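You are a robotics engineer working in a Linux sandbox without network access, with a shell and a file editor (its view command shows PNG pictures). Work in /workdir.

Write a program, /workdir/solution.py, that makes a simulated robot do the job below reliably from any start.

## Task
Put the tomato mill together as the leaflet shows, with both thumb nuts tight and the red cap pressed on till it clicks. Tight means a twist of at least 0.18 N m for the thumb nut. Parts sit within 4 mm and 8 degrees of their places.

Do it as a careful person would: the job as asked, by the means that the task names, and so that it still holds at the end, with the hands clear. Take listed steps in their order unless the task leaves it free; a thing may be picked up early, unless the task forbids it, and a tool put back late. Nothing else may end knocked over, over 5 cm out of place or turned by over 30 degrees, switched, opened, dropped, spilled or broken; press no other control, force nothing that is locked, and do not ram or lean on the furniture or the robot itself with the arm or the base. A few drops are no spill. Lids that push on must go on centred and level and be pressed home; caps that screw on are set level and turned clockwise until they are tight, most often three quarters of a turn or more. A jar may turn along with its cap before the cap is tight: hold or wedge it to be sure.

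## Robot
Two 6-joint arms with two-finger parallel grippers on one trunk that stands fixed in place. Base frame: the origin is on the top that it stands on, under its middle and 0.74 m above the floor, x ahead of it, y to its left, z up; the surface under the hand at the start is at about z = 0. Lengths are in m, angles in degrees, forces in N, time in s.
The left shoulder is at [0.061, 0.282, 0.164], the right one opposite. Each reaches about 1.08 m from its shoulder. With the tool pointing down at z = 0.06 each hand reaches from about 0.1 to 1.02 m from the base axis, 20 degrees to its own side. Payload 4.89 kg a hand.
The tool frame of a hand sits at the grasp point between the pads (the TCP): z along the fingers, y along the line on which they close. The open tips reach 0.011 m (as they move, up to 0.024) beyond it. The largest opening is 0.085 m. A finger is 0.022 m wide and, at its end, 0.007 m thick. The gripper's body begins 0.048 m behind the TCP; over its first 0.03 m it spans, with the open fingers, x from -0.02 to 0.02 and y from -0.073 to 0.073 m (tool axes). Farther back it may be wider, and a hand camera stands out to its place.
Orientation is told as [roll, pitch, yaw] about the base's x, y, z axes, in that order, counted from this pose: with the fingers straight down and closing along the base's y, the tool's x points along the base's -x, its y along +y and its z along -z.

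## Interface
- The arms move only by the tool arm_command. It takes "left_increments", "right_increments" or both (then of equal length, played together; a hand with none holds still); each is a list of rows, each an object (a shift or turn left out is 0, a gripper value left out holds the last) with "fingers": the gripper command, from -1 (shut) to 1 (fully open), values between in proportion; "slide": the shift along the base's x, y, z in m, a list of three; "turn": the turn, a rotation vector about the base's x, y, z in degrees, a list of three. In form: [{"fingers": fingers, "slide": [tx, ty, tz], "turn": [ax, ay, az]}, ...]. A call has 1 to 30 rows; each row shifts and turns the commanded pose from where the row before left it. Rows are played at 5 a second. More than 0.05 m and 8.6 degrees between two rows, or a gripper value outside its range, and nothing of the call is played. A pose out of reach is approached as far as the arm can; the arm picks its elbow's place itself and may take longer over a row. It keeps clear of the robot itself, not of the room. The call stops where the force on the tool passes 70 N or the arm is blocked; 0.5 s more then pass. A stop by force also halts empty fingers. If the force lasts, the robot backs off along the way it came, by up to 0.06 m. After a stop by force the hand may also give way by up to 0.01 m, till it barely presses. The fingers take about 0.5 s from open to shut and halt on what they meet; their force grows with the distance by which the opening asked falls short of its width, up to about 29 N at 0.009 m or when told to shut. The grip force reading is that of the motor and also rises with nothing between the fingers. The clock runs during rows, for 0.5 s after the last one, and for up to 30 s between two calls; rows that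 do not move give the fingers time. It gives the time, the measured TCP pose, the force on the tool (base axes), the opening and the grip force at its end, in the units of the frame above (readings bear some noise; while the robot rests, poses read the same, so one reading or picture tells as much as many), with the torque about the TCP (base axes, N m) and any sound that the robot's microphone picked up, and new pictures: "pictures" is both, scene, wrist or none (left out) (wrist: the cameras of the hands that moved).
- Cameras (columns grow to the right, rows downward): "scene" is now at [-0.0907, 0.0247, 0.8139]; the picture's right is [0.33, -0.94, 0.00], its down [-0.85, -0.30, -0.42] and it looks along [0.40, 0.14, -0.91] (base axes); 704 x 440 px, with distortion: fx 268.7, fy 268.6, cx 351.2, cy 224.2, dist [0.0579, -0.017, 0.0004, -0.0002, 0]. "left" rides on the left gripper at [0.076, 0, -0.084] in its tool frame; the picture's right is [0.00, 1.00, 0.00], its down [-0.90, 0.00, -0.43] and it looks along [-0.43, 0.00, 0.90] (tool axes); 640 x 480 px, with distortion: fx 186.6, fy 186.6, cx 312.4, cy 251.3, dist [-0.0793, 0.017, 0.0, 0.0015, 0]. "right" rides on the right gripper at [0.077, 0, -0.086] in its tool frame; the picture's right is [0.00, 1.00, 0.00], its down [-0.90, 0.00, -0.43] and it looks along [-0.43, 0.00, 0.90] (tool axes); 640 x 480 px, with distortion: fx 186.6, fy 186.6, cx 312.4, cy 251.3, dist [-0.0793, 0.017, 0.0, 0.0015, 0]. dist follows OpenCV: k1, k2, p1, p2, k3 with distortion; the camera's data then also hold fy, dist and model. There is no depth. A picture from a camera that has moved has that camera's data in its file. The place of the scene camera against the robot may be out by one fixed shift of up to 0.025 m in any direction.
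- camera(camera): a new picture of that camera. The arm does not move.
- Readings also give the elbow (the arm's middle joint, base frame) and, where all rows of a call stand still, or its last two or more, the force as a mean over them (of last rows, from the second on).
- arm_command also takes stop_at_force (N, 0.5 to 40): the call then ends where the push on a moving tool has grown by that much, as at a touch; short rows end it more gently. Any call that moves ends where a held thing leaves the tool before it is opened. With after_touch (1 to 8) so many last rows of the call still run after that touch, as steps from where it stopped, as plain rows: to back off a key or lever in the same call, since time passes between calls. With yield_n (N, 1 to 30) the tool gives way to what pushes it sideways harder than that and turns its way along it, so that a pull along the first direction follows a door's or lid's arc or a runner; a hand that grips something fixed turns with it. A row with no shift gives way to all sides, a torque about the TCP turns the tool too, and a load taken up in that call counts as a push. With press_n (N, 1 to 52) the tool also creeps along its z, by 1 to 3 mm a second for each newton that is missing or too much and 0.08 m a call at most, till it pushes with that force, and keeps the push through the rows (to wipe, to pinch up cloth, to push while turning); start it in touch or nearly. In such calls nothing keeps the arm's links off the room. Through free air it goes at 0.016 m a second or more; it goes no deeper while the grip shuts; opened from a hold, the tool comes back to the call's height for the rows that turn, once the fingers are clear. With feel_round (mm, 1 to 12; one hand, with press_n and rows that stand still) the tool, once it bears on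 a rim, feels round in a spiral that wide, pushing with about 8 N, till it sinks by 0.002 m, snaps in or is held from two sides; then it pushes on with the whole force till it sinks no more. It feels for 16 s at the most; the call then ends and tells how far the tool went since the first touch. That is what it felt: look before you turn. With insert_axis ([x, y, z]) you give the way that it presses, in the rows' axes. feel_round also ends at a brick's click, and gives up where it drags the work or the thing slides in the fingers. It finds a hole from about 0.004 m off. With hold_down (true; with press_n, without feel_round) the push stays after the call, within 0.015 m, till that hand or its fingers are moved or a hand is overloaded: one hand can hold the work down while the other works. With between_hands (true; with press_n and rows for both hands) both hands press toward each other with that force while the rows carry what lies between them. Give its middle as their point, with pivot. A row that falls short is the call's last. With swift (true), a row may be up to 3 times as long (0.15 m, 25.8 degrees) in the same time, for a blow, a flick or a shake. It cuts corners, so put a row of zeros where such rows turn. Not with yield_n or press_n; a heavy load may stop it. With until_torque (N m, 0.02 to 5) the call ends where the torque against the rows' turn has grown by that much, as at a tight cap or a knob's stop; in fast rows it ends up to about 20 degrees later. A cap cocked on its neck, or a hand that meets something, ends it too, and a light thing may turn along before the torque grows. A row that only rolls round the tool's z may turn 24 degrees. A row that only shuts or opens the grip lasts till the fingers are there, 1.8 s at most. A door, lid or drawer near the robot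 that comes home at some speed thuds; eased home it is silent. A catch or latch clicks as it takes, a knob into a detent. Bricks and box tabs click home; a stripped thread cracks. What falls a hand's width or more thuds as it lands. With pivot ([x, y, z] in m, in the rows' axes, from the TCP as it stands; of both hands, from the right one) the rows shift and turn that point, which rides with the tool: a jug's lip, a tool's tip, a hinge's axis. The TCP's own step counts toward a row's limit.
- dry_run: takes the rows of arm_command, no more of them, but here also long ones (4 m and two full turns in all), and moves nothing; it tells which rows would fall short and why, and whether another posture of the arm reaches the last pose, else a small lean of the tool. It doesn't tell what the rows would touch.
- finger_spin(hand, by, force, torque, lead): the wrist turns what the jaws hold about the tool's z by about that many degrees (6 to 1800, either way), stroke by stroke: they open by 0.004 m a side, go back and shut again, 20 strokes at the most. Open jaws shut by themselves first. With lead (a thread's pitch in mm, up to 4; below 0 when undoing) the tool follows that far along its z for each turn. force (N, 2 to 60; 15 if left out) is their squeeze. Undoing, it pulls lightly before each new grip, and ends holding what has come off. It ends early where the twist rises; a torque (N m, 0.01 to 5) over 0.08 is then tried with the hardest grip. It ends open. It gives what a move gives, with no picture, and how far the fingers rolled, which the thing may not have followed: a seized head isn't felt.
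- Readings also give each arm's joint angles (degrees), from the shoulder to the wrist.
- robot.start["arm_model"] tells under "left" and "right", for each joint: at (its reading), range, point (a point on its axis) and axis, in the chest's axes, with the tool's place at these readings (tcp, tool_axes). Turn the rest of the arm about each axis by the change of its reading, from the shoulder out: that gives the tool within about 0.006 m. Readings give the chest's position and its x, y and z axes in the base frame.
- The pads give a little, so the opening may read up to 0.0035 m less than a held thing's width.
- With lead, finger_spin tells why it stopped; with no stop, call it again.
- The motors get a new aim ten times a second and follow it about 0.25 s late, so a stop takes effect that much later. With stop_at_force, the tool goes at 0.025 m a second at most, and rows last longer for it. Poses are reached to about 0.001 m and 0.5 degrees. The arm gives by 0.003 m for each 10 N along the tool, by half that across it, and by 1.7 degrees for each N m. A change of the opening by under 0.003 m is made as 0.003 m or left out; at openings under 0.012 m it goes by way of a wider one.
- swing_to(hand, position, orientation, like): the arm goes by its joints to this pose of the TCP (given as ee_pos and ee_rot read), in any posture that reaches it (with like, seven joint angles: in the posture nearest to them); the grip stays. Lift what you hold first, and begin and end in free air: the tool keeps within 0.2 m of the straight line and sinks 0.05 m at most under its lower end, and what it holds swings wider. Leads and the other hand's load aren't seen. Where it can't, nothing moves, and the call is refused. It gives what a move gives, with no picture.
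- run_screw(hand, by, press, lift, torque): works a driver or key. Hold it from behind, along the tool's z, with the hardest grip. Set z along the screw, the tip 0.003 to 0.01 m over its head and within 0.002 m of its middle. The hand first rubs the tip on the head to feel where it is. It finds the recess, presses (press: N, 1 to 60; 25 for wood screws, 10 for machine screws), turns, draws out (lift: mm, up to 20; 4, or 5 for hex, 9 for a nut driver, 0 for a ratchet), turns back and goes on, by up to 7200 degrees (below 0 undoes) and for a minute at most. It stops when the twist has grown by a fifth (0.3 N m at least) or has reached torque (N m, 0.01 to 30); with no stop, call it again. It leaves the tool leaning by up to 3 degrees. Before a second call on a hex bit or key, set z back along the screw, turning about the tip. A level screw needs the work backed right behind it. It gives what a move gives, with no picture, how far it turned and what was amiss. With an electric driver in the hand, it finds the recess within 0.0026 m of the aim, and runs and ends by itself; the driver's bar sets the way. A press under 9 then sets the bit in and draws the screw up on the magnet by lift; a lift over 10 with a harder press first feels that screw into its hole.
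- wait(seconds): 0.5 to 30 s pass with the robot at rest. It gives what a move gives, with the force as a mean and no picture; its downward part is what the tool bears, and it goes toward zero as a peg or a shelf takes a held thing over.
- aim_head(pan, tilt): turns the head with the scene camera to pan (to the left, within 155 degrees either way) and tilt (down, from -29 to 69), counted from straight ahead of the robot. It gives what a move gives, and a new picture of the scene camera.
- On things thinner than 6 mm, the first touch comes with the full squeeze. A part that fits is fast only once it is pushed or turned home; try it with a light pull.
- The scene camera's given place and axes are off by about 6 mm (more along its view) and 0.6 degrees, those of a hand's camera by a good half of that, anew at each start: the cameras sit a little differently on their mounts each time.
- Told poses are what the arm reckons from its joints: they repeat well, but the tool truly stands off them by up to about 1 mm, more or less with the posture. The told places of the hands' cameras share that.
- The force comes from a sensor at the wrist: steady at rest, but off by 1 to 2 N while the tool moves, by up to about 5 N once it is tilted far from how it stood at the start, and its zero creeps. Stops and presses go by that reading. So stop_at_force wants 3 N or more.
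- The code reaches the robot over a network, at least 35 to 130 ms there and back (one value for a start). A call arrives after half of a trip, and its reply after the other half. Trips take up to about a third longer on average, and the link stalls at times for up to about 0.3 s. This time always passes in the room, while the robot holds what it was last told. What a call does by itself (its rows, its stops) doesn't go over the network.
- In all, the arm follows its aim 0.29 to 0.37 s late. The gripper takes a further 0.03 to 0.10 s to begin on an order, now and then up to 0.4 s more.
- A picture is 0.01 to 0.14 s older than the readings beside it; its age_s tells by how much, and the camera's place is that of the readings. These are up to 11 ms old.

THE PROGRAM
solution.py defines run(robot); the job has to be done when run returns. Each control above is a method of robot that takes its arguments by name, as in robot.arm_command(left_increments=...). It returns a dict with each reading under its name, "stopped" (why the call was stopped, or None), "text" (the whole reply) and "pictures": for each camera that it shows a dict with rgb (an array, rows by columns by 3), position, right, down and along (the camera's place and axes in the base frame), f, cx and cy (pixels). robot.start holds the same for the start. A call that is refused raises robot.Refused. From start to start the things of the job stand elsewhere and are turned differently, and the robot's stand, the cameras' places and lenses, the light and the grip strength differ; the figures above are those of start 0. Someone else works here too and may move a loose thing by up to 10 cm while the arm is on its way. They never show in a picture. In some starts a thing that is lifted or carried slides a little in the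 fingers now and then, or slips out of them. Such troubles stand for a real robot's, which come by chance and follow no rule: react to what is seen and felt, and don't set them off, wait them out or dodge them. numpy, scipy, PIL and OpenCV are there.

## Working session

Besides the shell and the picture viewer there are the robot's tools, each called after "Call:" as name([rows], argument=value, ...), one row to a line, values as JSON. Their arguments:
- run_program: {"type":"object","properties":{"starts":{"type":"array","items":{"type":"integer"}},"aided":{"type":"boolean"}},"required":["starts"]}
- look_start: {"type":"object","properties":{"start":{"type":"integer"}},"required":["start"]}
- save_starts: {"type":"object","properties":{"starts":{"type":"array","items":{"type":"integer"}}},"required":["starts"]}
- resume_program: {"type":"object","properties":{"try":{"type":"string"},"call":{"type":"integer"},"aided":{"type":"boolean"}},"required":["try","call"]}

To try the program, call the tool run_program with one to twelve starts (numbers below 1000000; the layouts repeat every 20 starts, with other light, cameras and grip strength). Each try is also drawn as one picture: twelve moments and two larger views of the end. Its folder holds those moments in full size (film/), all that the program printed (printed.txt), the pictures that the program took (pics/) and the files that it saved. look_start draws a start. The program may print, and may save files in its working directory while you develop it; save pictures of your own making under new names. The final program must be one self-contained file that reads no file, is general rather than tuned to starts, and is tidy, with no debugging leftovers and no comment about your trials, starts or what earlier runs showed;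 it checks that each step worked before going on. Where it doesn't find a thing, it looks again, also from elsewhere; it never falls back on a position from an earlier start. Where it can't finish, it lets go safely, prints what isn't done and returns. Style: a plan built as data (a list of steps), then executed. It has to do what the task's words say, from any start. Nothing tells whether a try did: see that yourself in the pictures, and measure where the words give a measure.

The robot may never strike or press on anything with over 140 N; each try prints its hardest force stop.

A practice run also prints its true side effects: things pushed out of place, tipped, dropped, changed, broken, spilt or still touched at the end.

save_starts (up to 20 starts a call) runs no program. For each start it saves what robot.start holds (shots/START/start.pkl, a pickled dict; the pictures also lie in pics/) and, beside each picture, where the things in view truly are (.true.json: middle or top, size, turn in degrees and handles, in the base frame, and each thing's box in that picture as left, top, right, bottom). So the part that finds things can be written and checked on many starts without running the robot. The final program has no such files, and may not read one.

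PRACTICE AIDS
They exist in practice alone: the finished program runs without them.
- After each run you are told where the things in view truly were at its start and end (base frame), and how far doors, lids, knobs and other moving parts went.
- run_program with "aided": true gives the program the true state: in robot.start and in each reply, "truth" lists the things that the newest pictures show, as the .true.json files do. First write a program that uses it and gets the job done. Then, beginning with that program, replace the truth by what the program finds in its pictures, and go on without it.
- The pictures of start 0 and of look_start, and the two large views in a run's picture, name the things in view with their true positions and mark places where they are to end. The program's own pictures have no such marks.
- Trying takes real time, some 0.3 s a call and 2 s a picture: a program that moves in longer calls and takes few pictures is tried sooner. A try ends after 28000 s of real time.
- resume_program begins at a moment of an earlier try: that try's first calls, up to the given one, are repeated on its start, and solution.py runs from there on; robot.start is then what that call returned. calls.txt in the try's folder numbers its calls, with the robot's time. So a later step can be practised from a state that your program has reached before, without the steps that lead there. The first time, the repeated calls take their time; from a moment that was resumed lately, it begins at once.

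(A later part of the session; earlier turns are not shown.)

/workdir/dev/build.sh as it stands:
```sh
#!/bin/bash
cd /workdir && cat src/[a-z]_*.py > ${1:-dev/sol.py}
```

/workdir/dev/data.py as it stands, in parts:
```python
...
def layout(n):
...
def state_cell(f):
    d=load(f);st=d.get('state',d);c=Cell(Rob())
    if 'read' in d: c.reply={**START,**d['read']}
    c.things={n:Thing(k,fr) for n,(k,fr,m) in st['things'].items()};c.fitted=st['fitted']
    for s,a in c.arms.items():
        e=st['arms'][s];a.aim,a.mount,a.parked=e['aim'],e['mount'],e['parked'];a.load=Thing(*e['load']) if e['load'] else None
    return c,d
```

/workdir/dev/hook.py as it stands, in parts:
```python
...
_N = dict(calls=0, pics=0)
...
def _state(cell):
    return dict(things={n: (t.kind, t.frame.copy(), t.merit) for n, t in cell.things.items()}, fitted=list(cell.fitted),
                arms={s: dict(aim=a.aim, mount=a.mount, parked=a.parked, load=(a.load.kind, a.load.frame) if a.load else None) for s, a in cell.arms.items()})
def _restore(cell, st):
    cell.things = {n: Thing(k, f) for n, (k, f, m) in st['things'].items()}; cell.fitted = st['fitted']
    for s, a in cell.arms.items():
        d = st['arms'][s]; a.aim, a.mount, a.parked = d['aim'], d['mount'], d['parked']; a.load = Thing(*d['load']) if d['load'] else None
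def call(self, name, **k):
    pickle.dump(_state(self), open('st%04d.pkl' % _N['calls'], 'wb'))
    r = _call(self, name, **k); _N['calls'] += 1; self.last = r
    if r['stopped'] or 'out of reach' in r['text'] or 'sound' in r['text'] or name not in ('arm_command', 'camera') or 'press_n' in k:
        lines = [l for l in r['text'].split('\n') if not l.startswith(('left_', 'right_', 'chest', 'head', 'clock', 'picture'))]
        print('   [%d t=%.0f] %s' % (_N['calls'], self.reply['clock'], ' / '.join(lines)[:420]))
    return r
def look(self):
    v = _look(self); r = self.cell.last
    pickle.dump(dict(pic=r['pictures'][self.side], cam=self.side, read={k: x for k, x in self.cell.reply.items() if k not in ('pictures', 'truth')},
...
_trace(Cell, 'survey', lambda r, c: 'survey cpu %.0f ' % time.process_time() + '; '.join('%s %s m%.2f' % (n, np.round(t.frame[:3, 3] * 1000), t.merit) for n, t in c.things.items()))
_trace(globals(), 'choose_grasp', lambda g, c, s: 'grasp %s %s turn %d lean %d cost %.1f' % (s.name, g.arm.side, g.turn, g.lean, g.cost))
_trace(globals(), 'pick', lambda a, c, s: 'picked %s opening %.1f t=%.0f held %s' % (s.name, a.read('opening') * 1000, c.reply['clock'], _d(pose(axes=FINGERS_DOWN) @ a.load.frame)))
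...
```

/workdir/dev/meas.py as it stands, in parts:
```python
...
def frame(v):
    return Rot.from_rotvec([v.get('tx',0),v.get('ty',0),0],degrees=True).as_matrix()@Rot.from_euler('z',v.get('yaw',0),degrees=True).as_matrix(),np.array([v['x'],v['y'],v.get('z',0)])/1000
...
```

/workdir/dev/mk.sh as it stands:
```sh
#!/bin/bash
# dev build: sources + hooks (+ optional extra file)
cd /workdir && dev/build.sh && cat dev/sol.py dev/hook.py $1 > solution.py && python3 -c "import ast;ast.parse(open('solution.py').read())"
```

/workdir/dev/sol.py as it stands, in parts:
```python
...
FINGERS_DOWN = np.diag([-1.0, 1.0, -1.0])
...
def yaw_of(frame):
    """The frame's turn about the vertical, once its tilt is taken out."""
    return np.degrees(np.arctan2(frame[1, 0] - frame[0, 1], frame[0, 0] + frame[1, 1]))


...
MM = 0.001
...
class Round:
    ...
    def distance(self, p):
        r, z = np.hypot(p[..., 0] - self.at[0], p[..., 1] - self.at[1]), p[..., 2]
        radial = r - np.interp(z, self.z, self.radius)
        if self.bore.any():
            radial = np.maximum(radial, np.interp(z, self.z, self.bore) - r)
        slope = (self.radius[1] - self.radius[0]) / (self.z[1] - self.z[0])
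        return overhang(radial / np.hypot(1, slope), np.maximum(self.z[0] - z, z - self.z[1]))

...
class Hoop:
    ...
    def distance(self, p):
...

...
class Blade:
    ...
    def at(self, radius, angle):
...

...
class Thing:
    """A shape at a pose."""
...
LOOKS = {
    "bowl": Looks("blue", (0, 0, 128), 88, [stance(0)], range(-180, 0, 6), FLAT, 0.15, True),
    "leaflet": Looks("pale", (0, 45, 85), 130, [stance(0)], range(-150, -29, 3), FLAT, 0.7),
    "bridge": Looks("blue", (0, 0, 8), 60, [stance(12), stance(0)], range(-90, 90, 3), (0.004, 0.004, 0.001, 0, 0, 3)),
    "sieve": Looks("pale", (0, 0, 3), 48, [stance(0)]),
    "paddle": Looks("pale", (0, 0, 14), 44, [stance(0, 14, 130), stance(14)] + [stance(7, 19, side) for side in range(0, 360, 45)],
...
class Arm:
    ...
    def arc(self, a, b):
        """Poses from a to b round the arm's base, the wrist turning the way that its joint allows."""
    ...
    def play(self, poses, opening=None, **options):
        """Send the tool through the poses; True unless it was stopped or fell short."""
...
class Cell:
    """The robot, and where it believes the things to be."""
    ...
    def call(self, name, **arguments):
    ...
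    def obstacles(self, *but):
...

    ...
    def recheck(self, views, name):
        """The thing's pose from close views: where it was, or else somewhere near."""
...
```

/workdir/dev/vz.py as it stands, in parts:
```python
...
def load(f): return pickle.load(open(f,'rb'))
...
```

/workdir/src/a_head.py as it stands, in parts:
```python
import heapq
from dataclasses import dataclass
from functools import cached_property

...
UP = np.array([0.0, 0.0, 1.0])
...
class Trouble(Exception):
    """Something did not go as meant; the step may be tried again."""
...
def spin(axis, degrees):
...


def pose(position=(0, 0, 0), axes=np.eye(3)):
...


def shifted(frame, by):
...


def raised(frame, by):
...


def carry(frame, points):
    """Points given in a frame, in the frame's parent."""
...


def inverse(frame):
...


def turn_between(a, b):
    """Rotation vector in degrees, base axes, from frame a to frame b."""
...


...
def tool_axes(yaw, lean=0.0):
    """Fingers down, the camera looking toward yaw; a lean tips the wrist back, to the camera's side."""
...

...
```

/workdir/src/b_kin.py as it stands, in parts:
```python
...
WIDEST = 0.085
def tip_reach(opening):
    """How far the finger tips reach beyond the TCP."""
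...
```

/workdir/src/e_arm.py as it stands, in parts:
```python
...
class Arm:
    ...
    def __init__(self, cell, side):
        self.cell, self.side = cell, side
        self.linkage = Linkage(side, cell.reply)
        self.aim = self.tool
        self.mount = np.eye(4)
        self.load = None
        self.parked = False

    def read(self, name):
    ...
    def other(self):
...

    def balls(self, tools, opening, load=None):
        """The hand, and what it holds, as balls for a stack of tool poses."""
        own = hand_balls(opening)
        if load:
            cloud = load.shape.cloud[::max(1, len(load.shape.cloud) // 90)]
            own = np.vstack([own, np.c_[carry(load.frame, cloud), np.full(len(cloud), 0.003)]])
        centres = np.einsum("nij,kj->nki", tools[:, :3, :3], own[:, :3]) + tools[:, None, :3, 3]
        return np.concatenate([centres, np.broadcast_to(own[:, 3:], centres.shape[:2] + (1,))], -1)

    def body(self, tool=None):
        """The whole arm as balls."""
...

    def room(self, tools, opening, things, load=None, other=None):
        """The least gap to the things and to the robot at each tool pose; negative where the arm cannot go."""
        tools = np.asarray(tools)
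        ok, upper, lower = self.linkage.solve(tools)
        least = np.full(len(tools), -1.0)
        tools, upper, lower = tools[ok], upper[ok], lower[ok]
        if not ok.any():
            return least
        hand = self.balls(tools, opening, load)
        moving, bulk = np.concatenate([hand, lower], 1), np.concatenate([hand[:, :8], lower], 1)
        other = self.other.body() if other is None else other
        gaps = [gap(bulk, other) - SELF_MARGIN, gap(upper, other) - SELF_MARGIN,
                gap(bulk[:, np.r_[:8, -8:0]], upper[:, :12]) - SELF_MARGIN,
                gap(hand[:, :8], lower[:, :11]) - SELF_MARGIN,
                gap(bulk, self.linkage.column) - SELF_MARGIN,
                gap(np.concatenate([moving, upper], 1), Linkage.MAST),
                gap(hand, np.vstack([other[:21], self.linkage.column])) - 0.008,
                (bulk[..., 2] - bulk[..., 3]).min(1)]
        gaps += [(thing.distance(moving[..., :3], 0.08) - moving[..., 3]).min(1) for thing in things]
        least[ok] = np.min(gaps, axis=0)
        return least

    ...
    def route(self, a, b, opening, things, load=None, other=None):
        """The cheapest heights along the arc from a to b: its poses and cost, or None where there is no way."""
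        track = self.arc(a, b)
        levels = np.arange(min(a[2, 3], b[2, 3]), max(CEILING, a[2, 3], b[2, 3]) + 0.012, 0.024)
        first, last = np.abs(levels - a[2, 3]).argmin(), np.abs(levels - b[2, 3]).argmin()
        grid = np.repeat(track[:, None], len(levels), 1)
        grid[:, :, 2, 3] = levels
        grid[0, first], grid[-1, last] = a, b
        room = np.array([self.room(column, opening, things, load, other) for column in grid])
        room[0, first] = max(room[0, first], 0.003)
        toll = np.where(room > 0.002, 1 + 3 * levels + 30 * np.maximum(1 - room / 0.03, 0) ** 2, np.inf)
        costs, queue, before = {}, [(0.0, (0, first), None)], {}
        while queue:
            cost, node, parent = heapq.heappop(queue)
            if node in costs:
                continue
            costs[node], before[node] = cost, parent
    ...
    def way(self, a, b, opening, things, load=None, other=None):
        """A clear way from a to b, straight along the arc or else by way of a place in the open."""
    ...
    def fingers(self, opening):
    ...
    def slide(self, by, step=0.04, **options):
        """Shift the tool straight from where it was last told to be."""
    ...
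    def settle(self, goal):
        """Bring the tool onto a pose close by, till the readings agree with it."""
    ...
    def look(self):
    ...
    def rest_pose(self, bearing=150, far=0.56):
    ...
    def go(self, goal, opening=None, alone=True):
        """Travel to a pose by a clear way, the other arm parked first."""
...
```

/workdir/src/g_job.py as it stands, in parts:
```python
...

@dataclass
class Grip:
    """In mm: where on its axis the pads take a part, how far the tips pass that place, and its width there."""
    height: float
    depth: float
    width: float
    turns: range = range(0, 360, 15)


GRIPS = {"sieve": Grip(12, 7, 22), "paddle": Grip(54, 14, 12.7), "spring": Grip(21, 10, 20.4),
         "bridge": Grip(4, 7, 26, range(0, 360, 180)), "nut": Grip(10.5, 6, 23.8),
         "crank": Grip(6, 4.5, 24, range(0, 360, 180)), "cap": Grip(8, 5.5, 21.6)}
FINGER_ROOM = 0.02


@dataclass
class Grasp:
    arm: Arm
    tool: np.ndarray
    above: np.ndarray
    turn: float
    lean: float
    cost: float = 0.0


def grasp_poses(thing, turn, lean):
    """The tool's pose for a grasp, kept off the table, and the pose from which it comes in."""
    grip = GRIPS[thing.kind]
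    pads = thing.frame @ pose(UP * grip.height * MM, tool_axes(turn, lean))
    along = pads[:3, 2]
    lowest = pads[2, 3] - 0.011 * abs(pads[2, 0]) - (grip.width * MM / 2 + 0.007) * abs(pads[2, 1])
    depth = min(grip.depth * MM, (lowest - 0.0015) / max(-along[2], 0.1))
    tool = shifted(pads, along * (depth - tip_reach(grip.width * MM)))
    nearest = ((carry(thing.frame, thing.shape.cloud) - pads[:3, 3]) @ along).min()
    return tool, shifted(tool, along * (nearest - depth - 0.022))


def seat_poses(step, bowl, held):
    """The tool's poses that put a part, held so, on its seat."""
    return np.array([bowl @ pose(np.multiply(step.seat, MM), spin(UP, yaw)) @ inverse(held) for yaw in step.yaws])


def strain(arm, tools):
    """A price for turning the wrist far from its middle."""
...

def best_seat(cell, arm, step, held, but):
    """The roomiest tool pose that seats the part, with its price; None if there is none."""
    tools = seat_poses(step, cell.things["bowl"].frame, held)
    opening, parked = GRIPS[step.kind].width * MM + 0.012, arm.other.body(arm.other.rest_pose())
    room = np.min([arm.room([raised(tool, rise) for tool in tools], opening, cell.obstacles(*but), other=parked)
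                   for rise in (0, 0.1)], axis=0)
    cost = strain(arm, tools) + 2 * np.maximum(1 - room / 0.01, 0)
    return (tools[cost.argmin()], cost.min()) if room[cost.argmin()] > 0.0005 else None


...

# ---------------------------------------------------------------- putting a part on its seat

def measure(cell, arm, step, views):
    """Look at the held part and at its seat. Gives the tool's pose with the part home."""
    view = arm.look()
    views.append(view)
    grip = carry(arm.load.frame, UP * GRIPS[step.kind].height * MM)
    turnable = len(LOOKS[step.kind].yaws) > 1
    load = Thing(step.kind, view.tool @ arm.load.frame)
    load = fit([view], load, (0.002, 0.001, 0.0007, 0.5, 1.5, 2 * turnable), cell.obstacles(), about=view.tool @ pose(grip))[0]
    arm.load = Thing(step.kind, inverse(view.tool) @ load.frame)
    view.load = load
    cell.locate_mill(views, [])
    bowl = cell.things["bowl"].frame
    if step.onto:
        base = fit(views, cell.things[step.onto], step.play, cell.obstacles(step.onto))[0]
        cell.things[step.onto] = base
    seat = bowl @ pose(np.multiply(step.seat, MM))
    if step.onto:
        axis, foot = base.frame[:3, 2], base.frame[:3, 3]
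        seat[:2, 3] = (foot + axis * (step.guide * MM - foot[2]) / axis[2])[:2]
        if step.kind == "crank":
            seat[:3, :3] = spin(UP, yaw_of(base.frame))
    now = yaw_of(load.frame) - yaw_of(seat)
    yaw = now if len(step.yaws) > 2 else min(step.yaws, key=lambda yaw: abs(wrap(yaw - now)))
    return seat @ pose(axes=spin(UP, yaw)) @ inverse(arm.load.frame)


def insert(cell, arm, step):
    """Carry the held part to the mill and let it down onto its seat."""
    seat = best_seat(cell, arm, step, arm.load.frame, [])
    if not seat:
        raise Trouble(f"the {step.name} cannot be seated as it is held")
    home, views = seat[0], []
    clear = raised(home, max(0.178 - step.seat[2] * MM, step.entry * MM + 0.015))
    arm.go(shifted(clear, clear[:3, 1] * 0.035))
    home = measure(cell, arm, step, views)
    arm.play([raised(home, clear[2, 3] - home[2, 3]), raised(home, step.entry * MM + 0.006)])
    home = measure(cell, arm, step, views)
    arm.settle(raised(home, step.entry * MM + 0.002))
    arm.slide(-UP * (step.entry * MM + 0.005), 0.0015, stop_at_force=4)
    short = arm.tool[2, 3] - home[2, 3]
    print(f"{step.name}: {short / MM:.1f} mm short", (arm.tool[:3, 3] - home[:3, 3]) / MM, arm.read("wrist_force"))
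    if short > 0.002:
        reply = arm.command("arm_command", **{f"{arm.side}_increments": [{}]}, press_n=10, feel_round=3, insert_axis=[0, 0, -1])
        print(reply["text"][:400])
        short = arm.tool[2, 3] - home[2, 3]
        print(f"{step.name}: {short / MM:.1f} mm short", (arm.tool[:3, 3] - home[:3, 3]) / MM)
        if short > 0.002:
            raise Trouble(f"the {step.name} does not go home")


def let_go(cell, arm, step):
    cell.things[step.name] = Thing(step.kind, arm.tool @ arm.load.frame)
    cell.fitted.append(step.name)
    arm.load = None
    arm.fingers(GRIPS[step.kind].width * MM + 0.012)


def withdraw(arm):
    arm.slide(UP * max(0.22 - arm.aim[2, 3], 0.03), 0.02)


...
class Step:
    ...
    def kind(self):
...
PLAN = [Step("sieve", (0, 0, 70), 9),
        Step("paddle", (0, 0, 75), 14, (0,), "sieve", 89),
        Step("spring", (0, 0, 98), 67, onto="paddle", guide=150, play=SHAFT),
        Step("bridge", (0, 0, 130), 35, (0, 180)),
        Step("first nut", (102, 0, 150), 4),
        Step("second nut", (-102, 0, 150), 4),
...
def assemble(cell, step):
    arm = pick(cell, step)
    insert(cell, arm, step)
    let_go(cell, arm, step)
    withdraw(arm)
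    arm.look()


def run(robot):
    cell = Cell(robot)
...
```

```bash
cd /workdir; python3 - <<'E'
s=open('/workdir/src/g_job.py').read()
a=s.index('@dataclass\nclass Grip');b=s.index('def seat_poses')
s=s[:a]+'''@dataclass
class Grip:
    """In mm: where the pads take a part, how far the tips pass that place, and the part's width there.

    turns: the lines on which the fingers may close; leans: how far they may lean if the part is to be seated so.
    """
    at: tuple
    depth: float
    width: float
    turns: range = range(0, 360, 15)
    leans: float = 27


ACROSS = range(0, 360, 180)
GRIPS = {"sieve": [Grip((0, 0, 12), 7, 22)],
         "paddle": [Grip((0, 0, 54), 14, 12.7)],
         "spring": [Grip((0, 0, 21), 10, 20.4)],
         "bridge": [Grip((x, 0, 4), 7, 26, ACROSS) for x in (0, -22, 22)],
         "nut": [Grip((0, 0, 10.5), 6, 23.8, leans=0)],
         "crank": [Grip((0, 0, 6), 4.5, 24, ACROSS, 18), Grip((68, 0, 28), 10, 24.6, leans=-1)],
         "cap": [Grip((0, 0, 8), 5.5, 21.6)]}
LEANS = range(-45, 46, 9)
FINGER_ROOM = 0.02


@dataclass
class Grasp:
    """A way to take a part: the tool's pose at the part, and the pose from which it comes in."""
    grip: Grip
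    turn: float
    lean: float
    tool: np.ndarray
    above: np.ndarray
    arm: Arm = None
    cost: float = 0.0


def lay_grasp(thing, grip, turn, lean):
    """The grasp as deep as the grip asks, but with the tips' lowest corner off the table."""
    pads = thing.frame @ pose(np.multiply(grip.at, MM), tool_axes(turn, lean))
    along = pads[:3, 2]
    pads = shifted(pads, pads[:3, 0] * -0.006 * np.clip(lean / 27, -1, 1))
    corners = carry(pads, [(x, y * (grip.width * MM / 2 + 0.007), 0) for x in (-0.011, 0.011) for y in (-1, 1)])
    over_floor = carry(inverse(thing.frame), corners)[:, 2].min() - (grip.at[2] - grip.depth) * MM
    depth = min(over_floor / max(np.cos(np.radians(lean)), 0.1), (corners[:, 2].min() - 0.0015) / max(-along[2], 0.1))
    tool = shifted(pads, along * (depth - tip_reach(grip.width * MM)))
    cloud = carry(inverse(pads), carry(thing.frame, thing.shape.cloud))
    nearest = cloud[np.abs(cloud[:, 0]) < 0.04, 2].min()
    return Grasp(grip, turn, lean, tool, shifted(tool, along * (nearest - depth - 0.024)))


'''+s[b:]
a=s.index('def best_seat');b=s.index('# ---------------------------------------------------------------- putting')
s=s[:a]+'''def best_seat(cell, arm, step, held, width):
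    """The roomiest tool pose that seats the part, held so; None if there is none."""
    tools = seat_poses(step, cell.things["bowl"].frame, held)
    room = np.min([arm.room([raised(tool, rise) for tool in tools], width * MM + 0.012, cell.obstacles(step.name), alone=True)
                   for rise in (0, 0.1)], axis=0)
    best = np.argmin(strain(arm, tools) + 2 * np.maximum(1 - room / 0.01, 0) + 9 * (room < 0.0005))
    return tools[best] if room[best] >= 0.0005 else None


def grasps(cell, thing, others, leans):
    """The clear ways to take hold of a part, the cheapest first."""
    found = []
    for rank, grip in enumerate(GRIPS[thing.kind]):
        options = [lay_grasp(thing, grip, turn, lean) for turn in grip.turns for lean in leans]
        options = [option for option in options if option.tool[2, 2] < -0.6]
        tools, opening = np.array([option.tool for option in options]), grip.width * MM + FINGER_ROOM
        for arm in cell.arms.values() if options else ():
            room = np.min([arm.room(stack, opening, others, alone=True) for stack in
                           (tools, [option.above for option in options], [raised(tool, 0.04) for tool in tools])], axis=0)
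            hand = arm.balls(tools, opening)
            clear = (room > 0.002) & ((thing.distance(hand[..., :3]) - hand[..., 3]).min(1) > 0.0005)
            costs = strain(arm, tools) + 4 * np.maximum(1 - room / 0.02, 0) + 1.5 * arm.parked + (rank > 0)
            found += [replace(option, arm=arm, cost=cost + abs(option.lean) / 12)
                      for option, cost, ok in zip(options, costs, clear) if ok]
    return sorted(found, key=lambda grasp: grasp.cost)


def seatable(cell, step, thing, options):
    """The first of the grasps with which the part can go straight to its seat."""
    for grasp in [option for option in options if abs(option.lean) <= option.grip.leans][:25]:
        if best_seat(cell, grasp.arm, step, inverse(grasp.tool) @ thing.frame, grasp.grip.width) is not None:
            return grasp
    return None


def choose_grasp(cell, step):
    thing = cell.things[step.name]
    options = grasps(cell, thing, cell.obstacles(step.name), LEANS)
    if not options:
        raise Trouble(f"no hand can take the {step.name}")
    return seatable(cell, step, thing, options) or options[0]


def pick(cell, step):
    """Take the part up, after a close look at it. Gives the arm that holds it."""
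    name = step.name
    for _ in range(4):
        planned = choose_grasp(cell, step)
        arm, width = planned.arm, planned.grip.width * MM
        arm.go(planned.above, width + FINGER_ROOM)
        thing = cell.recheck([arm.look()], name)
        grasp = lay_grasp(thing, planned.grip, planned.turn, planned.lean)
        if np.linalg.norm((grasp.tool - planned.tool)[:3, 3]) < 0.008 and np.linalg.norm(turn_between(grasp.tool, planned.tool)) < 8:
            break
    else:
        raise Trouble(f"the {name} does not keep still")
    arm.settle(grasp.above)
    if not arm.slide((grasp.tool - arm.tool)[:3, 3], 0.005, stop_at_force=5):
        raise Trouble(f"the fingers met something at the {name}")
    arm.settle(grasp.tool)
    arm.fingers(0)
    if not -0.004 < arm.read("opening") - width < 0.002:
        raise Trouble(f"the {name} is not between the fingers")
    held = inverse(arm.tool) @ thing.frame
    off_centre = carry(held, np.multiply(grasp.grip.at, MM))[1]
    arm.load, arm.grasp = Thing(thing.kind, shifted(held, (0, -off_centre, 0))), grasp
    del cell.things[name]
    if not arm.slide(UP * 0.04, 0.015):
        raise Trouble(f"the {name} did not come up")
    return arm


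def set_down(cell, arm, step):
    """Put the held part on a free patch of the table, from where it can be taken the right way."""
    places = np.array([(x, y, 0) for x in np.arange(0.2, 0.56, 0.04) for y in np.arange(-0.4, 0.41, 0.04)])
    free = np.min([thing.distance(places + UP * z, 1) for thing in cell.obstacles() for z in (0.01, 0.12)], axis=0)
    price = np.linalg.norm(places - arm.tool[:3, 3], axis=1) * 0.1 - np.minimum(free - arm.load.shape.extent, 0.08)
    lie = LOOKS[step.kind].stances[0]
    for place in places[np.argsort(price)][:60]:
        frames = [pose(place, spin(UP, yaw)) @ lie for yaw in range(0, 360, 30)]
        tools = np.array([frame @ inverse(arm.load.frame) for frame in frames])
        room = arm.room(tools, WIDEST, cell.obstacles(), arm.load)
        best = np.argmin(strain(arm, tools) + 9 * (room < 0.012))
        thing = Thing(step.kind, frames[best])
        if room[best] >= 0.012 and seatable(cell, step, thing, grasps(cell, thing, cell.obstacles(), (0,))):
            break
    else:
        raise Trouble(f"there is no free place for the {step.name}")
    arm.go(raised(tools[best], 0.03))
    arm.slide(-UP * 0.05, 0.002, stop_at_force=3)
    let_go(cell, arm, step)
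    arm.slide(-arm.aim[:3, 2] * 0.05)


def let_go(cell, arm, step):
    cell.things[step.name] = Thing(step.kind, arm.tool @ arm.load.frame)
    arm.load = None
    arm.fingers(arm.grasp.grip.width * MM + 0.012)


'''+s[b:]
s=s.replace('''    grip = carry(arm.load.frame, UP * GRIPS[step.kind].height * MM)''','''    grip = carry(arm.load.frame, np.multiply(arm.grasp.grip.at, MM))''')
s=s.replace('''    seat = best_seat(cell, arm, step, arm.load.frame, [])
    if not seat:
        raise Trouble(f"the {step.name} cannot be seated as it is held")
    home, views = seat[0], []
''','''    home, views = best_seat(cell, arm, step, arm.load.frame, arm.grasp.grip.width), []
''')
a=s.rindex('def let_go');b=s.index('def withdraw')
s=s[:a]+s[b:]
s=s.replace('''    arm = pick(cell, step)
    insert(cell, arm, step)
    let_go(cell, arm, step)
''','''    arm = pick(cell, step)
    if abs(arm.grasp.lean) > arm.grasp.grip.leans or best_seat(cell, arm, step, arm.load.frame, arm.grasp.grip.width) is None:
        set_down(cell, arm, step)
        arm = pick(cell, step)
    insert(cell, arm, step)
    let_go(cell, arm, step)
    cell.fitted.append(step.name)
''')
open('/workdir/src/g_job.py','w').write(s)
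s=open('/workdir/src/e_arm.py').read()
s=s.replace('things, load=None, other=None):\n        """The least gap to the things and to the robot at each tool pose; negative where the arm cannot go."""','things, load=None, alone=False):\n        """The least gap to the things and to the robot at each tool pose; negative where the arm cannot go.\n\n        alone: as if the other arm were parked.\n        """')
s=s.replace('other = self.other.body() if other is None else other','other = self.other.body(self.other.rest_pose() if alone else None)')
s=s.replace(', load=None, other=None)',', load=None)').replace('things, load, other)','things, load)')
s=s.replace('''        self.load = None
''','''        self.load = self.grasp = None
''')
open('/workdir/src/e_arm.py','w').write(s)
s=open('/workdir/src/a_head.py').read()
s=s.replace('import dataclass\n','import dataclass, replace\n')
open('/workdir/src/a_head.py','w').write(s)
s=open('/workdir/dev/hook.py').read()
s=s.replace("load=(a.load.kind, a.load.frame) if a.load else None)","load=(a.load.kind, a.load.frame) if a.load else None, grasp=a.grasp and (vars(a.grasp.grip), a.grasp.turn, a.grasp.lean, a.grasp.tool, a.grasp.above))")
s=s.replace("if d['load'] else None\n","if d['load'] else None; a.grasp = d['grasp'] and Grasp(Grip(**d['grasp'][0]), *d['grasp'][1:], a)\n")
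s=s.replace("'grasp %s %s turn %d lean %d cost %.1f' % (s.name, g.arm.side,","'grasp %s %s %s turn %d lean %d cost %.1f' % (s.name, g.arm.side, g.grip.at,")
open('/workdir/dev/hook.py','w').write(s)
E
dev/mk.sh; cd dev; cat > t_plan.py <<'E'
from data import *
for n in range(20):
    c=layout(n);out=[];t0=time.time();c.arms['right'].parked=True
    for step in PLAN:
        if step.name not in c.things: out.append(step.name+':?');continue
        th=c.things[step.name]
        try:
            g=choose_grasp(c,step);ok=seatable(c,step,th,[g])
            out.append('%s:%s%d%s%s'%(step.kind[:3],g.arm.side[0],g.lean,'' if g.grip is GRIPS[step.kind][0] else '*','' if ok else ' RELAY')+('(%.1f)'%g.cost if g.cost>3 else ''))
            g.arm.parked=False;g.arm.other.parked=True
        except Trouble as e: out.append(step.name+' NONE')
        c.things[step.name]=Thing(step.kind,c.things['bowl'].frame@pose(np.array(step.seat)*MM))
    print(n,'%.1fs'%(time.time()-t0),' '.join(out))
E
python3 t_plan.py
```

```text
0 3.7s sie:r0 pad:r0 spr:r0 bri:r0(3.0) nut:r0 nut:r0 cra:l0 cap:l18
1 3.9s sie:r0 pad:r0 spr:r0 bri:r-9*(4.5) nut:r0 nut:r0 cra:r0 cap:r0
2 3.5s sie:l-9 pad:l0 spr:l0 bri:l9 nut:l0 nut:l0 cra:r0 cap:r0
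3 3.0s sie:r0 pad:r0 spr:r0 bri:r9 nut:r0 nut:l0 cra:l0 cap:l0
4 3.1s sie:r0 pad:l0 spr:l0 bri:l0 nut:l0 nut:l0 cra:l18 cap:l0
5 3.6s sie:r0 pad:r18 spr:r0 bri:r0 nut:r0 nut:r0 cra:r0 cap:r0
6 3.4s sie:r0 pad:r0 spr:r0 bri:r-9(3.6) nut:r0 nut:r0 cra:l9(3.3) cap:l0
7 3.6s sie:l0 pad:l0 spr:l9 bri:l0(3.1) nut:l0 nut:l0 cra:l0 cap:l0
8 3.4s sie:r0 pad:l0 spr:l-9 bri:l0(3.1) nut:l0 nut:l0 cra:l0 cap:l0
9 3.2s sie:r0 pad:l0 spr:l0 bri:l0(3.2) nut:l0 nut:l0 cra:l0 cap:l27
10 3.4s sie:l0 pad:l0 spr:l-9 bri:l0*(4.1) nut:l0 nut:l0 cra:l0 cap:l0
11 3.1s sie:r0 pad:l0 spr:l0 bri:l0 nut:l0 nut:l0 cra:l18 cap:r0
12 3.9s sie:r0 pad:r0 spr:r0 bri:r0 nut:r0 nut:r0 cra:l0 cap:l0
13 3.8s sie:r0 pad:r0 spr:r0 bri:r0 nut:r0 nut:l0 cra:l9* RELAY cap:l0
14 3.2s sie:r0 pad:r0 spr:r0 bri:r0 nut:r0 nut:r0 cra:l18(4.5) cap:r0
15 3.4s sie:l-9 pad:l0 spr:l0 bri:l0 nut:l18 RELAY nut:l0 cra:l0 cap:l0
16 3.4s sie:r9 pad:r0 spr:r0 bri:r-9*(4.7) nut:r0 nut:r0 cra:l0 cap:l0
17 3.3s sie:l0 pad:l0 spr:r0 bri:r0 nut:r0 nut:l0 cra:l0 cap:l0
18 3.1s sie:l-9 pad:l0 spr:l0 bri:l0(3.1) nut:l0 nut:l0 cra:l0 cap:l0
19 2.9s sie:l-9 pad:l0 spr:l0 bri:l0(3.0) nut:l0 nut:l0 cra:l0* RELAY cap:l0
```

Call:
run_program(starts=[21], aided=true)

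```text
start 21: the program crashed; ended at 173 s after 88 calls; force stops 0; side effects: tm paddle is still touched; picture: runs/013_start21/film.png
truly, at the start (base frame, m): sieve plate middle [0.247, 0.406, 0.01], turned 25.0 degrees; mill paddle middle [0.497, 0.349, 0.044], turned 106.0 degrees; coil spring middle [0.204, 0.14, 0.016], turned 150.0 degrees; mill bridge middle [0.348, -0.13, 0.016], turned 4.0 degrees; mill crank middle [0.561, 0.075, 0.023], turned -114.0 degrees; thumb nut middle [0.329, -0.26, 0.008], turned 114.0 degrees; thumb nut middle [0.562, -0.046, 0.008], turned -57.0 degrees; crank cap middle [0.311, 0.223, 0.009], turned 117.0 degrees; mill bowl middle [0.34, 0.05, 0.077], turned -90.0 degrees; leaflet middle [0.71, 0.036, 0.133], turned -90.0 degrees; bridge holder middle [0.348, -0.13, 0.006], turned -86.0 degrees
truly, at the end (base frame, m): sieve plate middle [0.34, 0.05, 0.08], turned -6.0 degrees; mill paddle middle [0.498, 0.349, 0.084], turned 106.0 degrees; coil spring middle [0.204, 0.14, 0.016], turned 150.0 degrees; mill bridge middle [0.348, -0.13, 0.016], turned 4.0 degrees; mill crank middle [0.561, 0.075, 0.023], turned -114.0 degrees; thumb nut middle [0.562, -0.046, 0.008], turned -57.0 degrees; crank cap middle [0.311, 0.223, 0.009], turned 117.0 degrees; paddle holder middle [0.473, 0.254, 0.014], turned -77.0 degrees; mill bowl middle [0.34, 0.05, 0.077], turned -90.0 degrees; leaflet middle [0.71, 0.036, 0.133], turned -90.0 degrees
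[34] survey cpu 14 bowl [340.  50.   0.] m0.00; leaflet [619.  37.   0.] m0.88; bridge [ 348. -130.   12.] m0.79; bridge holder [ 348. -130.    0.] m0.00; sieve [248. 408.   0.] m0.71; paddle [506. 356.   1.] m0.66; crank [576. 104.  -0.] m0.60; cap [312. 224.   0.] m0.75; spring [205. 140.   0.] m0.79; first nut [ 329. -259.    0.] m0.69; second nut [560. -48.   0.] m0.54; paddle holder [475. 255.   0.] m0.61
[34] grasp sieve right (0, 0, 12) turn 75 lean 0 cost 1.5
[42] recheck sieve [247.69 405.57   0.  ] yaw 0.00 tilt 0.0 m0.70
[57] picked sieve opening 22.0 t=133 held [ -0.71  -0.02 -28.8 ] yaw -74.90 tilt 0.1
[59] measure held [  0.18  -0.33 -28.82] yaw -74.90 tilt 0.3 | bowl [340.63  49.42  -0.53] yaw -90.29 tilt 0.0 m0.80
[61] measure held [ -0.16  -0.41 -28.69] yaw -74.90 tilt 0.6 | bowl [340.64  49.46  -0.06] yaw -90.36 tilt 0.0 m0.84
   [68 t=147] right joints allow a turn about the tool's z of: [170.0, -170.0] / stopped in row 10 (right hand): the force on the tool changed by as much as was asked; the commanded pose now lies on the row's line, as far along as the tool got
sieve: 0.1 mm short [-0.54  0.39  0.06] [0.4, -0.4, 0.3]
[71] grasp paddle right (0, 0, 54) turn 300 lean 0 cost 0.0
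[73] recheck paddle [505.36 356.96  -1.16] yaw 105.13 tilt 13.9 m0.67
[88] picked paddle opening 12.7 t=173 held [  0.73  -0.18 -64.72] yaw 59.82 tilt 0.2
Traceback (most recent call last):
  File "solution.py", line 1279, in run
    assemble(cell, step)
    ~~~~~~~~^^^^^^^^^^^^
  File "solution.py", line 1268, in assemble
    insert(cell, arm, step)
    ~~~~~~^^^^^^^^^^^^^^^^^
  File "solution.py", line 1215, in insert
    arm.go(shifted(clear, clear[:3, 1] * 0.035))
    ~~~~~~^^^^^^^^^^^^^^^^^^^^^^^^^^^^^^^^^^^^^^
  File "solution.py", line 909, in go
    raise Trouble(f"the {self.side} arm has no clear way")
<run_path>.Trouble: the right arm has no clear way
```

```bash
cd /workdir; python3 - <<'E'
s=open('/workdir/dev/data.py').read()
s=s.replace("if e['load'] else None\n","if e['load'] else None;a.grasp=e.get('grasp') and Grasp(Grip(**e['grasp'][0]),*e['grasp'][1:],a)\n")
open('/workdir/dev/data.py','w').write(s)
s=open('/workdir/dev/hook.py').read()
s=s.replace("self.last = r\n","""self.last = r
    if 'left_ee_pos' in r:
        for sd, a in self.arms.items():
            if sd + '_increments' in k or k.get('hand') == sd:
                rows = k.get(sd + '_increments', []); T = a.tool
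                print(_N['calls'], '%.1f' % r['clock'], sd[0], len(rows), 'd', np.sum([x.get('slide', [0, 0, 0]) for x in rows], 0) * 1000, np.sum([x.get('turn', [0, 0, 0]) for x in rows], 0), 'at', T[:3, 3] * 1000, r[sd + '_ee_rot'], 'F', r[sd + '_wrist_force'], 'M', r[sd + '_moment'], 'op %.1f' % (r[sd + '_opening'] * 1000), {x: y for x, y in k.items() if 'incr' not in x}, file=open('log.txt', 'a'))
""")
open('/workdir/dev/hook.py','w').write(s)
E
cd dev; python3 - <<'E'
from data import *
np.set_printoptions(precision=3,suppress=True,linewidth=160)
c,d=state_cell('/workdir/runs/013_start21/s0073.pkl');r=c.reply
c,d=state_cell('/workdir/runs/013_start21/st0087.pkl');c.reply=r;a=c.arms['right'];step=PLAN[1]
a.aim=raised(a.aim,.04)
home=best_seat(c,a,step,a.load.frame,12.7);clear=raised(home,.178-.075);goal=shifted(clear,clear[:3,1]*.035)
print(goal, a.aim)
tr=a.arc(a.aim,goal)
for t in tr[::2]:
    print(t[:3,3],round(yaw_of(t@pose(axes=FINGERS_DOWN))),a.room([pose((*t[:2,3],z),t[:3,:3]) for z in np.arange(.1,.39,.04)],.0127,c.obstacles(),a.load))
for i in range(43,58): 
    s=load('/workdir/runs/013_start21/st%04d.pkl'%i)['arms']['right']['aim'];print(i,s[:3,3]*1000,Rotation.from_matrix(s[:3,:3]@FINGERS_DOWN).as_euler('xyz',degrees=True))
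E
```

```text
[[ 0.868  0.497  0.002  0.359]
 [ 0.497 -0.868 -0.002  0.019]
 [ 0.001  0.003 -1.     0.243]
 [ 0.     0.     0.     1.   ]] [[-0.681 -0.715  0.157  0.495]
 [-0.692  0.699  0.181  0.346]
 [-0.239  0.015 -0.971  0.101]
 [ 0.     0.     0.     1.   ]]
[0.495 0.346 0.101] 46 [ 0.034  0.045  0.044  0.06   0.069  0.069 -1.    -1.   ]
[0.485 0.316 0.114] 60 [ 0.02   0.044  0.046  0.056  0.072  0.072  0.072 -1.   ]
[0.474 0.285 0.127] 75 [0.01  0.04  0.045 0.057 0.067 0.075 0.075 0.075]
[0.463 0.255 0.14 ] 90 [0.007 0.041 0.042 0.052 0.068 0.073 0.076 0.076]
[0.451 0.224 0.153] 105 [0.014 0.046 0.039 0.047 0.055 0.058 0.077 0.077]
[0.439 0.195 0.165] 120 [0.02  0.034 0.038 0.043 0.062 0.069 0.077 0.077]
[0.427 0.165 0.178] 135 [0.002 0.006 0.006 0.041 0.062 0.07  0.075 0.075]
[0.414 0.135 0.191] 150 [-0.013 -0.004 -0.002  0.029  0.058  0.073  0.074  0.074]
[0.401 0.106 0.204] 165 [-0.012 -0.01  -0.005  0.022  0.051  0.072  0.072  0.072]
[0.387 0.077 0.217] 180 [-0.006 -0.009 -0.005  0.03   0.06   0.058  0.071  0.071]
[0.373 0.048 0.23 ] -165 [-0.003 -0.005  0.005  0.036  0.064  0.07   0.07   0.07 ]
[0.359 0.019 0.243] -150 [-1. -1. -1. -1. -1. -1. -1. -1.]
43 [248.993 404.86   65.925] [ 0.   0.  75.1]
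44 [248.279 404.434  66.337] [ 0.   0.  75.2]
45 [248.665 404.608  66.95 ] [ 0.   0.  75.3]
46 [248.052 404.082  66.662] [ 0.   0.  75.4]
47 [247.838 405.056  66.375] [ 0.  0. 75.]
48 [248.224 404.93   66.787] [ 0.   0.  75.1]
49 [248.81  404.903  28.9  ] [ 0.   0.  75.1]
50 [248.496 404.277  28.913] [ 0.   0.  75.2]
51 [247.382 404.651  29.125] [ 0.   0.  75.3]
52 [247.768 404.525  29.238] [ 0.   0.  75.4]
53 [248.054 404.399  28.55 ] [ 0.  0. 75.]
54 [248.44  404.173  29.163] [ 0.   0.  75.1]
55 [248.126 405.047  28.675] [ 0.   0.  75.2]
56 [248.126 405.047  28.675] [ 0.   0.  75.2]
57 [248.126 405.047  68.675] [ 0.   0.  75.2]
```

```bash
cd /workdir; python3 -c "
import pickle;s=pickle.load(open('shots/0/start.pkl','rb'));print(s['arm_model']['right']['range'])"; cat > dev/x_noise.py <<'E'
def run(robot):
    cell=Cell(robot)
    a=cell.arms['right'];a.play([pose((0.36,-0.1,0.33),tool_axes(20)),pose((0.36,-0.1,0.25),tool_axes(20))])
    def e(tag): print(tag,(a.tool-a.aim)[:3,3]*1000,turn_between(a.aim,a.tool))
    e('arr')
    for i in range(4): a.play([a.aim]);e('zero')
    for i in range(2): cell.call('wait',seconds=1);e('wait')
    for i in range(6): a.slide(np.array([.0002,0,0]));e('x+.2')
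    for i in range(6): a.slide(np.array([0,0,-.002]));e('z-2')
    for i in range(3): a.slide(np.array([0,0,.02]),.002);e('up20');a.slide(np.array([0,0,-.02]),.002);e('down20')
    for i in range(3): a.slide(np.array([0,0,.02]),.002);a.slide(np.array([0,0,-.02]),.002,stop_at_force=4);e('down20 saf')
E
dev/mk.sh dev/x_noise.py
```

```text
[[-170.0, 170.0], [-95.0, 112.0], [0.0, 0.0], [2.0, 164.0], [-66.0, 273.0], [-170.0, 170.0], [-175.0, 175.0]]
```

Call:
run_program(starts=[2], aided=true)

```text
start 2: the program ran to its end; ended at 55 s after 31 calls; force stops 0; side effects: none; picture: runs/014_start2/film.png
truly, at the start (base frame, m): sieve plate middle [0.293, 0.354, 0.01], turned 119.0 degrees; mill paddle middle [0.463, 0.356, 0.044], turned -55.0 degrees; coil spring middle [0.198, 0.109, 0.016], turned 151.0 degrees; mill bridge middle [0.299, -0.191, 0.016], turned -15.0 degrees; mill crank middle [0.52, -0.388, 0.023], turned -131.0 degrees; thumb nut middle [0.438, -0.267, 0.008], turned 69.0 degrees; thumb nut middle [0.239, -0.357, 0.008], turned -157.0 degrees; crank cap middle [0.484, 0.106, 0.009], turned 77.0 degrees; leaflet middle [0.642, -0.058, 0.133], turned -85.0 degrees; paddle holder middle [0.435, 0.205, 0.014], turned -90.0 degrees; mill bowl middle [0.34, 0.0, 0.077], turned -90.0 degrees
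truly, at the end (base frame, m): sieve plate middle [0.293, 0.354, 0.01], turned 119.0 degrees; mill paddle middle [0.463, 0.356, 0.044], turned -55.0 degrees; coil spring middle [0.198, 0.109, 0.016], turned 151.0 degrees; mill bridge middle [0.299, -0.191, 0.016], turned -15.0 degrees; mill crank middle [0.52, -0.388, 0.023], turned -131.0 degrees; thumb nut middle [0.438, -0.267, 0.008], turned 69.0 degrees; thumb nut middle [0.239, -0.357, 0.008], turned -157.0 degrees; crank cap middle [0.484, 0.106, 0.009], turned 77.0 degrees; mill bowl middle [0.34, 0.0, 0.077], turned -90.0 degrees; bridge holder middle [0.299, -0.191, 0.006], turned -105.0 degrees; leaflet middle [0.642, -0.058, 0.133], turned -85.0 degrees; paddle holder middle [0.435, 0.205, 0.014], turned -90.0 degrees
arr [ 0.6 -0.1 -0.3] [ 0.06  0.13 -0.1 ]
zero [ 0.5 -0.5 -0.2] [-0.06 -0.13  0.2 ]
zero [ 0.5 -0.5 -0.2] [-0.06 -0.13  0.2 ]
zero [ 0.5 -0.5 -0.2] [-0.06 -0.13  0.2 ]
zero [ 0.5 -0.5 -0.2] [-0.06 -0.13  0.2 ]
   [6 t=8] 
wait [ 0.5 -0.5 -0.2] [-0.06 -0.13  0.2 ]
   [7 t=10] 
wait [ 0.5 -0.5 -0.2] [-0.06 -0.13  0.2 ]
x+.2 [ 0.3 -0.5 -0.2] [-0.06 -0.13  0.2 ]
x+.2 [ 0.1 -0.5 -0.2] [-0.06 -0.13  0.2 ]
x+.2 [ 0.9 -0.4 -0.2] [-0.06 -0.13  0.2 ]
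x+.2 [ 0.7 -0.4 -0.3] [-0.06 -0.13  0.2 ]
x+.2 [ 0.5 -0.4 -0.3] [-0.06 -0.13  0.2 ]
x+.2 [ 0.3 -0.4 -0.3] [-0.06 -0.13  0.2 ]
z-2 [ 0.3 -0.5 -0.6] [-0.06 -0.13  0.2 ]
z-2 [ 0.2 -0.7 -0.5] [-0.06 -0.13  0.2 ]
z-2 [ 0.2 -0.4 -0.4] [-0.06 -0.13  0.2 ]
z-2 [ 0.3 -0.7 -0.5] [-0.06 -0.13  0.2 ]
z-2 [ 0.3 -0.3 -0.1] [-0.06 -0.13  0.2 ]
z-2 [ 0.3 -0.4 -0.5] [-0.06 -0.13  0.2 ]
up20 [ 0.6 -0.6  0. ] [-0.06 -0.13  0.2 ]
down20 [ 0.9 -0.4 -0.6] [-0.06 -0.13  0.2 ]
up20 [ 0.5 -0.6 -0.6] [-0.06 -0.13  0.2 ]
down20 [ 0.7 -0.4 -0.6] [-0.06 -0.13  0.2 ]
up20 [ 0.4 -0.4 -0.7] [-0.06 -0.13  0.2 ]
down20 [ 0.8 -0.1 -0.3] [-0.06 -0.13  0.2 ]
down20 saf [ 0.6 -0.1 -0.5] [-0.06 -0.13  0.2 ]
down20 saf [ 0.7  0.  -0.5] [-0.06 -0.13  0.2 ]
down20 saf [ 0.6  0.1 -0.7] [-0.06 -0.13  0.2 ]
```

```bash
cd /workdir; cat > dev/x_noise.py <<'E'
def run(robot):
    cell=Cell(robot)
    a=cell.arms['right'];a.play([pose((0.36,-0.1,0.33),tool_axes(20)),pose((0.36,-0.1,0.25),tool_axes(20))])
    T0=a.aim
    def e(tag): print(tag,(a.aim-T0)[:3,3]*1000,(a.tool-T0)[:3,3]*1000,a.read('ee_rot'),a.read('joint angles'))
    e('arr')
    for i in range(14): a.slide(np.array([.0002,0,0]));e('x')
    for i in range(8): a.slide(np.array([-.0002,0,0]));e('x')
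    for i in range(12): a.slide(np.array([0,.0002,0]));e('y')
    for i in range(8): a.play([pose(a.aim[:3,3],spin(UP,.1)@a.aim[:3,:3])]);e('yaw')
E
dev/mk.sh dev/x_noise.py
```

```text
(no output)
```

Call:
run_program(starts=[2], aided=true)

```text
start 2: the program ran to its end; ended at 44 s after 43 calls; force stops 0; side effects: none; picture: runs/015_start2/film.png
truly, at the start (base frame, m): sieve plate middle [0.293, 0.354, 0.01], turned 119.0 degrees; mill paddle middle [0.463, 0.356, 0.044], turned -55.0 degrees; coil spring middle [0.198, 0.109, 0.016], turned 151.0 degrees; mill bridge middle [0.299, -0.191, 0.016], turned -15.0 degrees; mill crank middle [0.52, -0.388, 0.023], turned -131.0 degrees; thumb nut middle [0.438, -0.267, 0.008], turned 69.0 degrees; thumb nut middle [0.239, -0.357, 0.008], turned -157.0 degrees; crank cap middle [0.484, 0.106, 0.009], turned 77.0 degrees; leaflet middle [0.642, -0.058, 0.133], turned -85.0 degrees; paddle holder middle [0.435, 0.205, 0.014], turned -90.0 degrees; mill bowl middle [0.34, 0.0, 0.077], turned -90.0 degrees
truly, at the end (base frame, m): sieve plate middle [0.293, 0.354, 0.01], turned 119.0 degrees; mill paddle middle [0.463, 0.356, 0.044], turned -55.0 degrees; coil spring middle [0.198, 0.109, 0.016], turned 151.0 degrees; mill bridge middle [0.299, -0.191, 0.016], turned -15.0 degrees; mill crank middle [0.52, -0.388, 0.023], turned -131.0 degrees; thumb nut middle [0.438, -0.267, 0.008], turned 69.0 degrees; thumb nut middle [0.239, -0.357, 0.008], turned -157.0 degrees; crank cap middle [0.484, 0.106, 0.009], turned 77.0 degrees; mill bowl middle [0.34, 0.0, 0.077], turned -90.0 degrees; bridge holder middle [0.299, -0.191, 0.006], turned -105.0 degrees; leaflet middle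 [0.642, -0.058, 0.133], turned -85.0 degrees; paddle holder middle [0.435, 0.205, 0.014], turned -90.0 degrees
03.8, 90.1, 8.6]
x [2.2 0.  0. ] [ 2.5 -0.5 -0.1] [-0.1, -0.1, 20.2] [28.9, -8.4, 0.0, 112.1, 103.8, 90.1, 8.6]
x [2. 0. 0.] [ 2.5 -0.5 -0.1] [-0.1, -0.1, 20.2] [28.9, -8.4, 0.0, 112.1, 103.8, 90.1, 8.6]
x [1.8 0.  0. ] [ 2.5 -0.5 -0.1] [-0.1, -0.1, 20.2] [28.9, -8.4, 0.0, 112.1, 103.8, 90.1, 8.6]
x [1.6 0.  0. ] [ 2.5 -0.5 -0.1] [-0.1, -0.1, 20.2] [28.9, -8.4, 0.0, 112.1, 103.8, 90.1, 8.6]
x [1.4 0.  0. ] [ 2.5 -0.5 -0.1] [-0.1, -0.1, 20.2] [28.9, -8.4, 0.0, 112.1, 103.8, 90.1, 8.6]
x [1.2 0.  0. ] [ 1.5 -0.5 -0.2] [-0.1, -0.1, 20.2] [29.0, -8.5, 0.0, 112.2, 103.8, 90.1, 8.7]
y [1.2 0.2 0. ] [ 1.5 -0.5 -0.1] [-0.1, -0.1, 20.2] [29.0, -8.5, 0.0, 112.2, 103.7, 90.1, 8.7]
y [1.2 0.4 0. ] [ 1.5  0.4 -0.3] [-0.1, -0.1, 20.2] [29.1, -8.4, 0.0, 112.1, 103.8, 90.1, 8.8]
y [1.2 0.6 0. ] [ 1.5  0.3 -0.3] [-0.1, -0.1, 20.2] [29.1, -8.4, 0.0, 112.1, 103.8, 90.1, 8.8]
y [1.2 0.8 0. ] [ 1.5  0.3 -0.3] [-0.1, -0.1, 20.2] [29.1, -8.4, 0.0, 112.1, 103.8, 90.1, 8.8]
y [1.2 1.  0. ] [ 1.5  0.3 -0.3] [-0.1, -0.1, 20.2] [29.1, -8.4, 0.0, 112.1, 103.8, 90.1, 8.8]
y [1.2 1.2 0. ] [ 1.5  0.3 -0.3] [-0.1, -0.1, 20.2] [29.1, -8.4, 0.0, 112.1, 103.8, 90.1, 8.8]
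y [1.2 1.4 0. ] [ 1.5  1.6 -0.2] [-0.1, -0.1, 20.2] [29.2, -8.2, 0.0, 112.0, 103.8, 90.1, 9.0]
y [1.2 1.6 0. ] [ 1.5  1.5 -0.3] [-0.1, -0.1, 20.2] [29.2, -8.3, 0.0, 112.0, 103.8, 90.1, 9.0]
y [1.2 1.8 0. ] [ 1.5  1.5 -0.3] [-0.1, -0.1, 20.2] [29.2, -8.3, 0.0, 112.0, 103.8, 90.1, 8.9]
y [1.2 2.  0. ] [ 1.5  1.5 -0.2] [-0.1, -0.1, 20.2] [29.2, -8.3, 0.0, 112.0, 103.8, 90.1, 8.9]
y [1.2 2.2 0. ] [ 1.5  1.5 -0.3] [-0.1, -0.1, 20.2] [29.2, -8.3, 0.0, 112.0, 103.8, 90.1, 9.0]
y [1.2 2.4 0. ] [ 1.7  2.5 -0.4] [-0.1, -0.1, 20.2] [29.3, -8.1, 0.0, 111.9, 103.8, 90.1, 9.1]
yaw [1.2 2.4 0. ] [ 1.7  2.4 -0.3] [-0.1, -0.1, 20.2] [29.3, -8.1, 0.0, 111.9, 103.8, 90.1, 9.1]
yaw [1.2 2.4 0. ] [ 1.7  2.4 -0.4] [-0.1, -0.1, 20.2] [29.3, -8.1, 0.0, 111.9, 103.8, 90.1, 9.1]
yaw [1.2 2.4 0. ] [ 1.7  2.4 -0.4] [-0.1, -0.1, 20.2] [29.3, -8.1, 0.0, 111.9, 103.8, 90.1, 9.1]
yaw [1.2 2.4 0. ] [ 1.7  2.4 -0.4] [-0.1, -0.1, 20.2] [29.3, -8.1, 0.0, 111.9, 103.8, 90.1, 9.1]
yaw [1.2 2.4 0. ] [ 1.7  2.4 -0.4] [-0.1, -0.1, 20.2] [29.3, -8.1, 0.0, 111.9, 103.8, 90.1, 9.1]
yaw [1.2 2.4 0. ] [ 1.7  2.5 -0.4] [-0.1, -0.1, 20.8] [29.3, -8.1, 0.0, 111.9, 103.8, 90.1, 8.5]
yaw [1.2 2.4 0. ] [ 1.7  2.5 -0.4] [-0.1, -0.1, 20.7] [29.3, -8.1, 0.0, 111.9, 103.8, 90.1, 8.6]
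yaw [1.2 2.4 0. ] [ 1.7  2.5 -0.4] [-0.1, -0.1, 20.7] [29.3, -8.1, 0.0, 111.9, 103.8, 90.1, 8.6]
```

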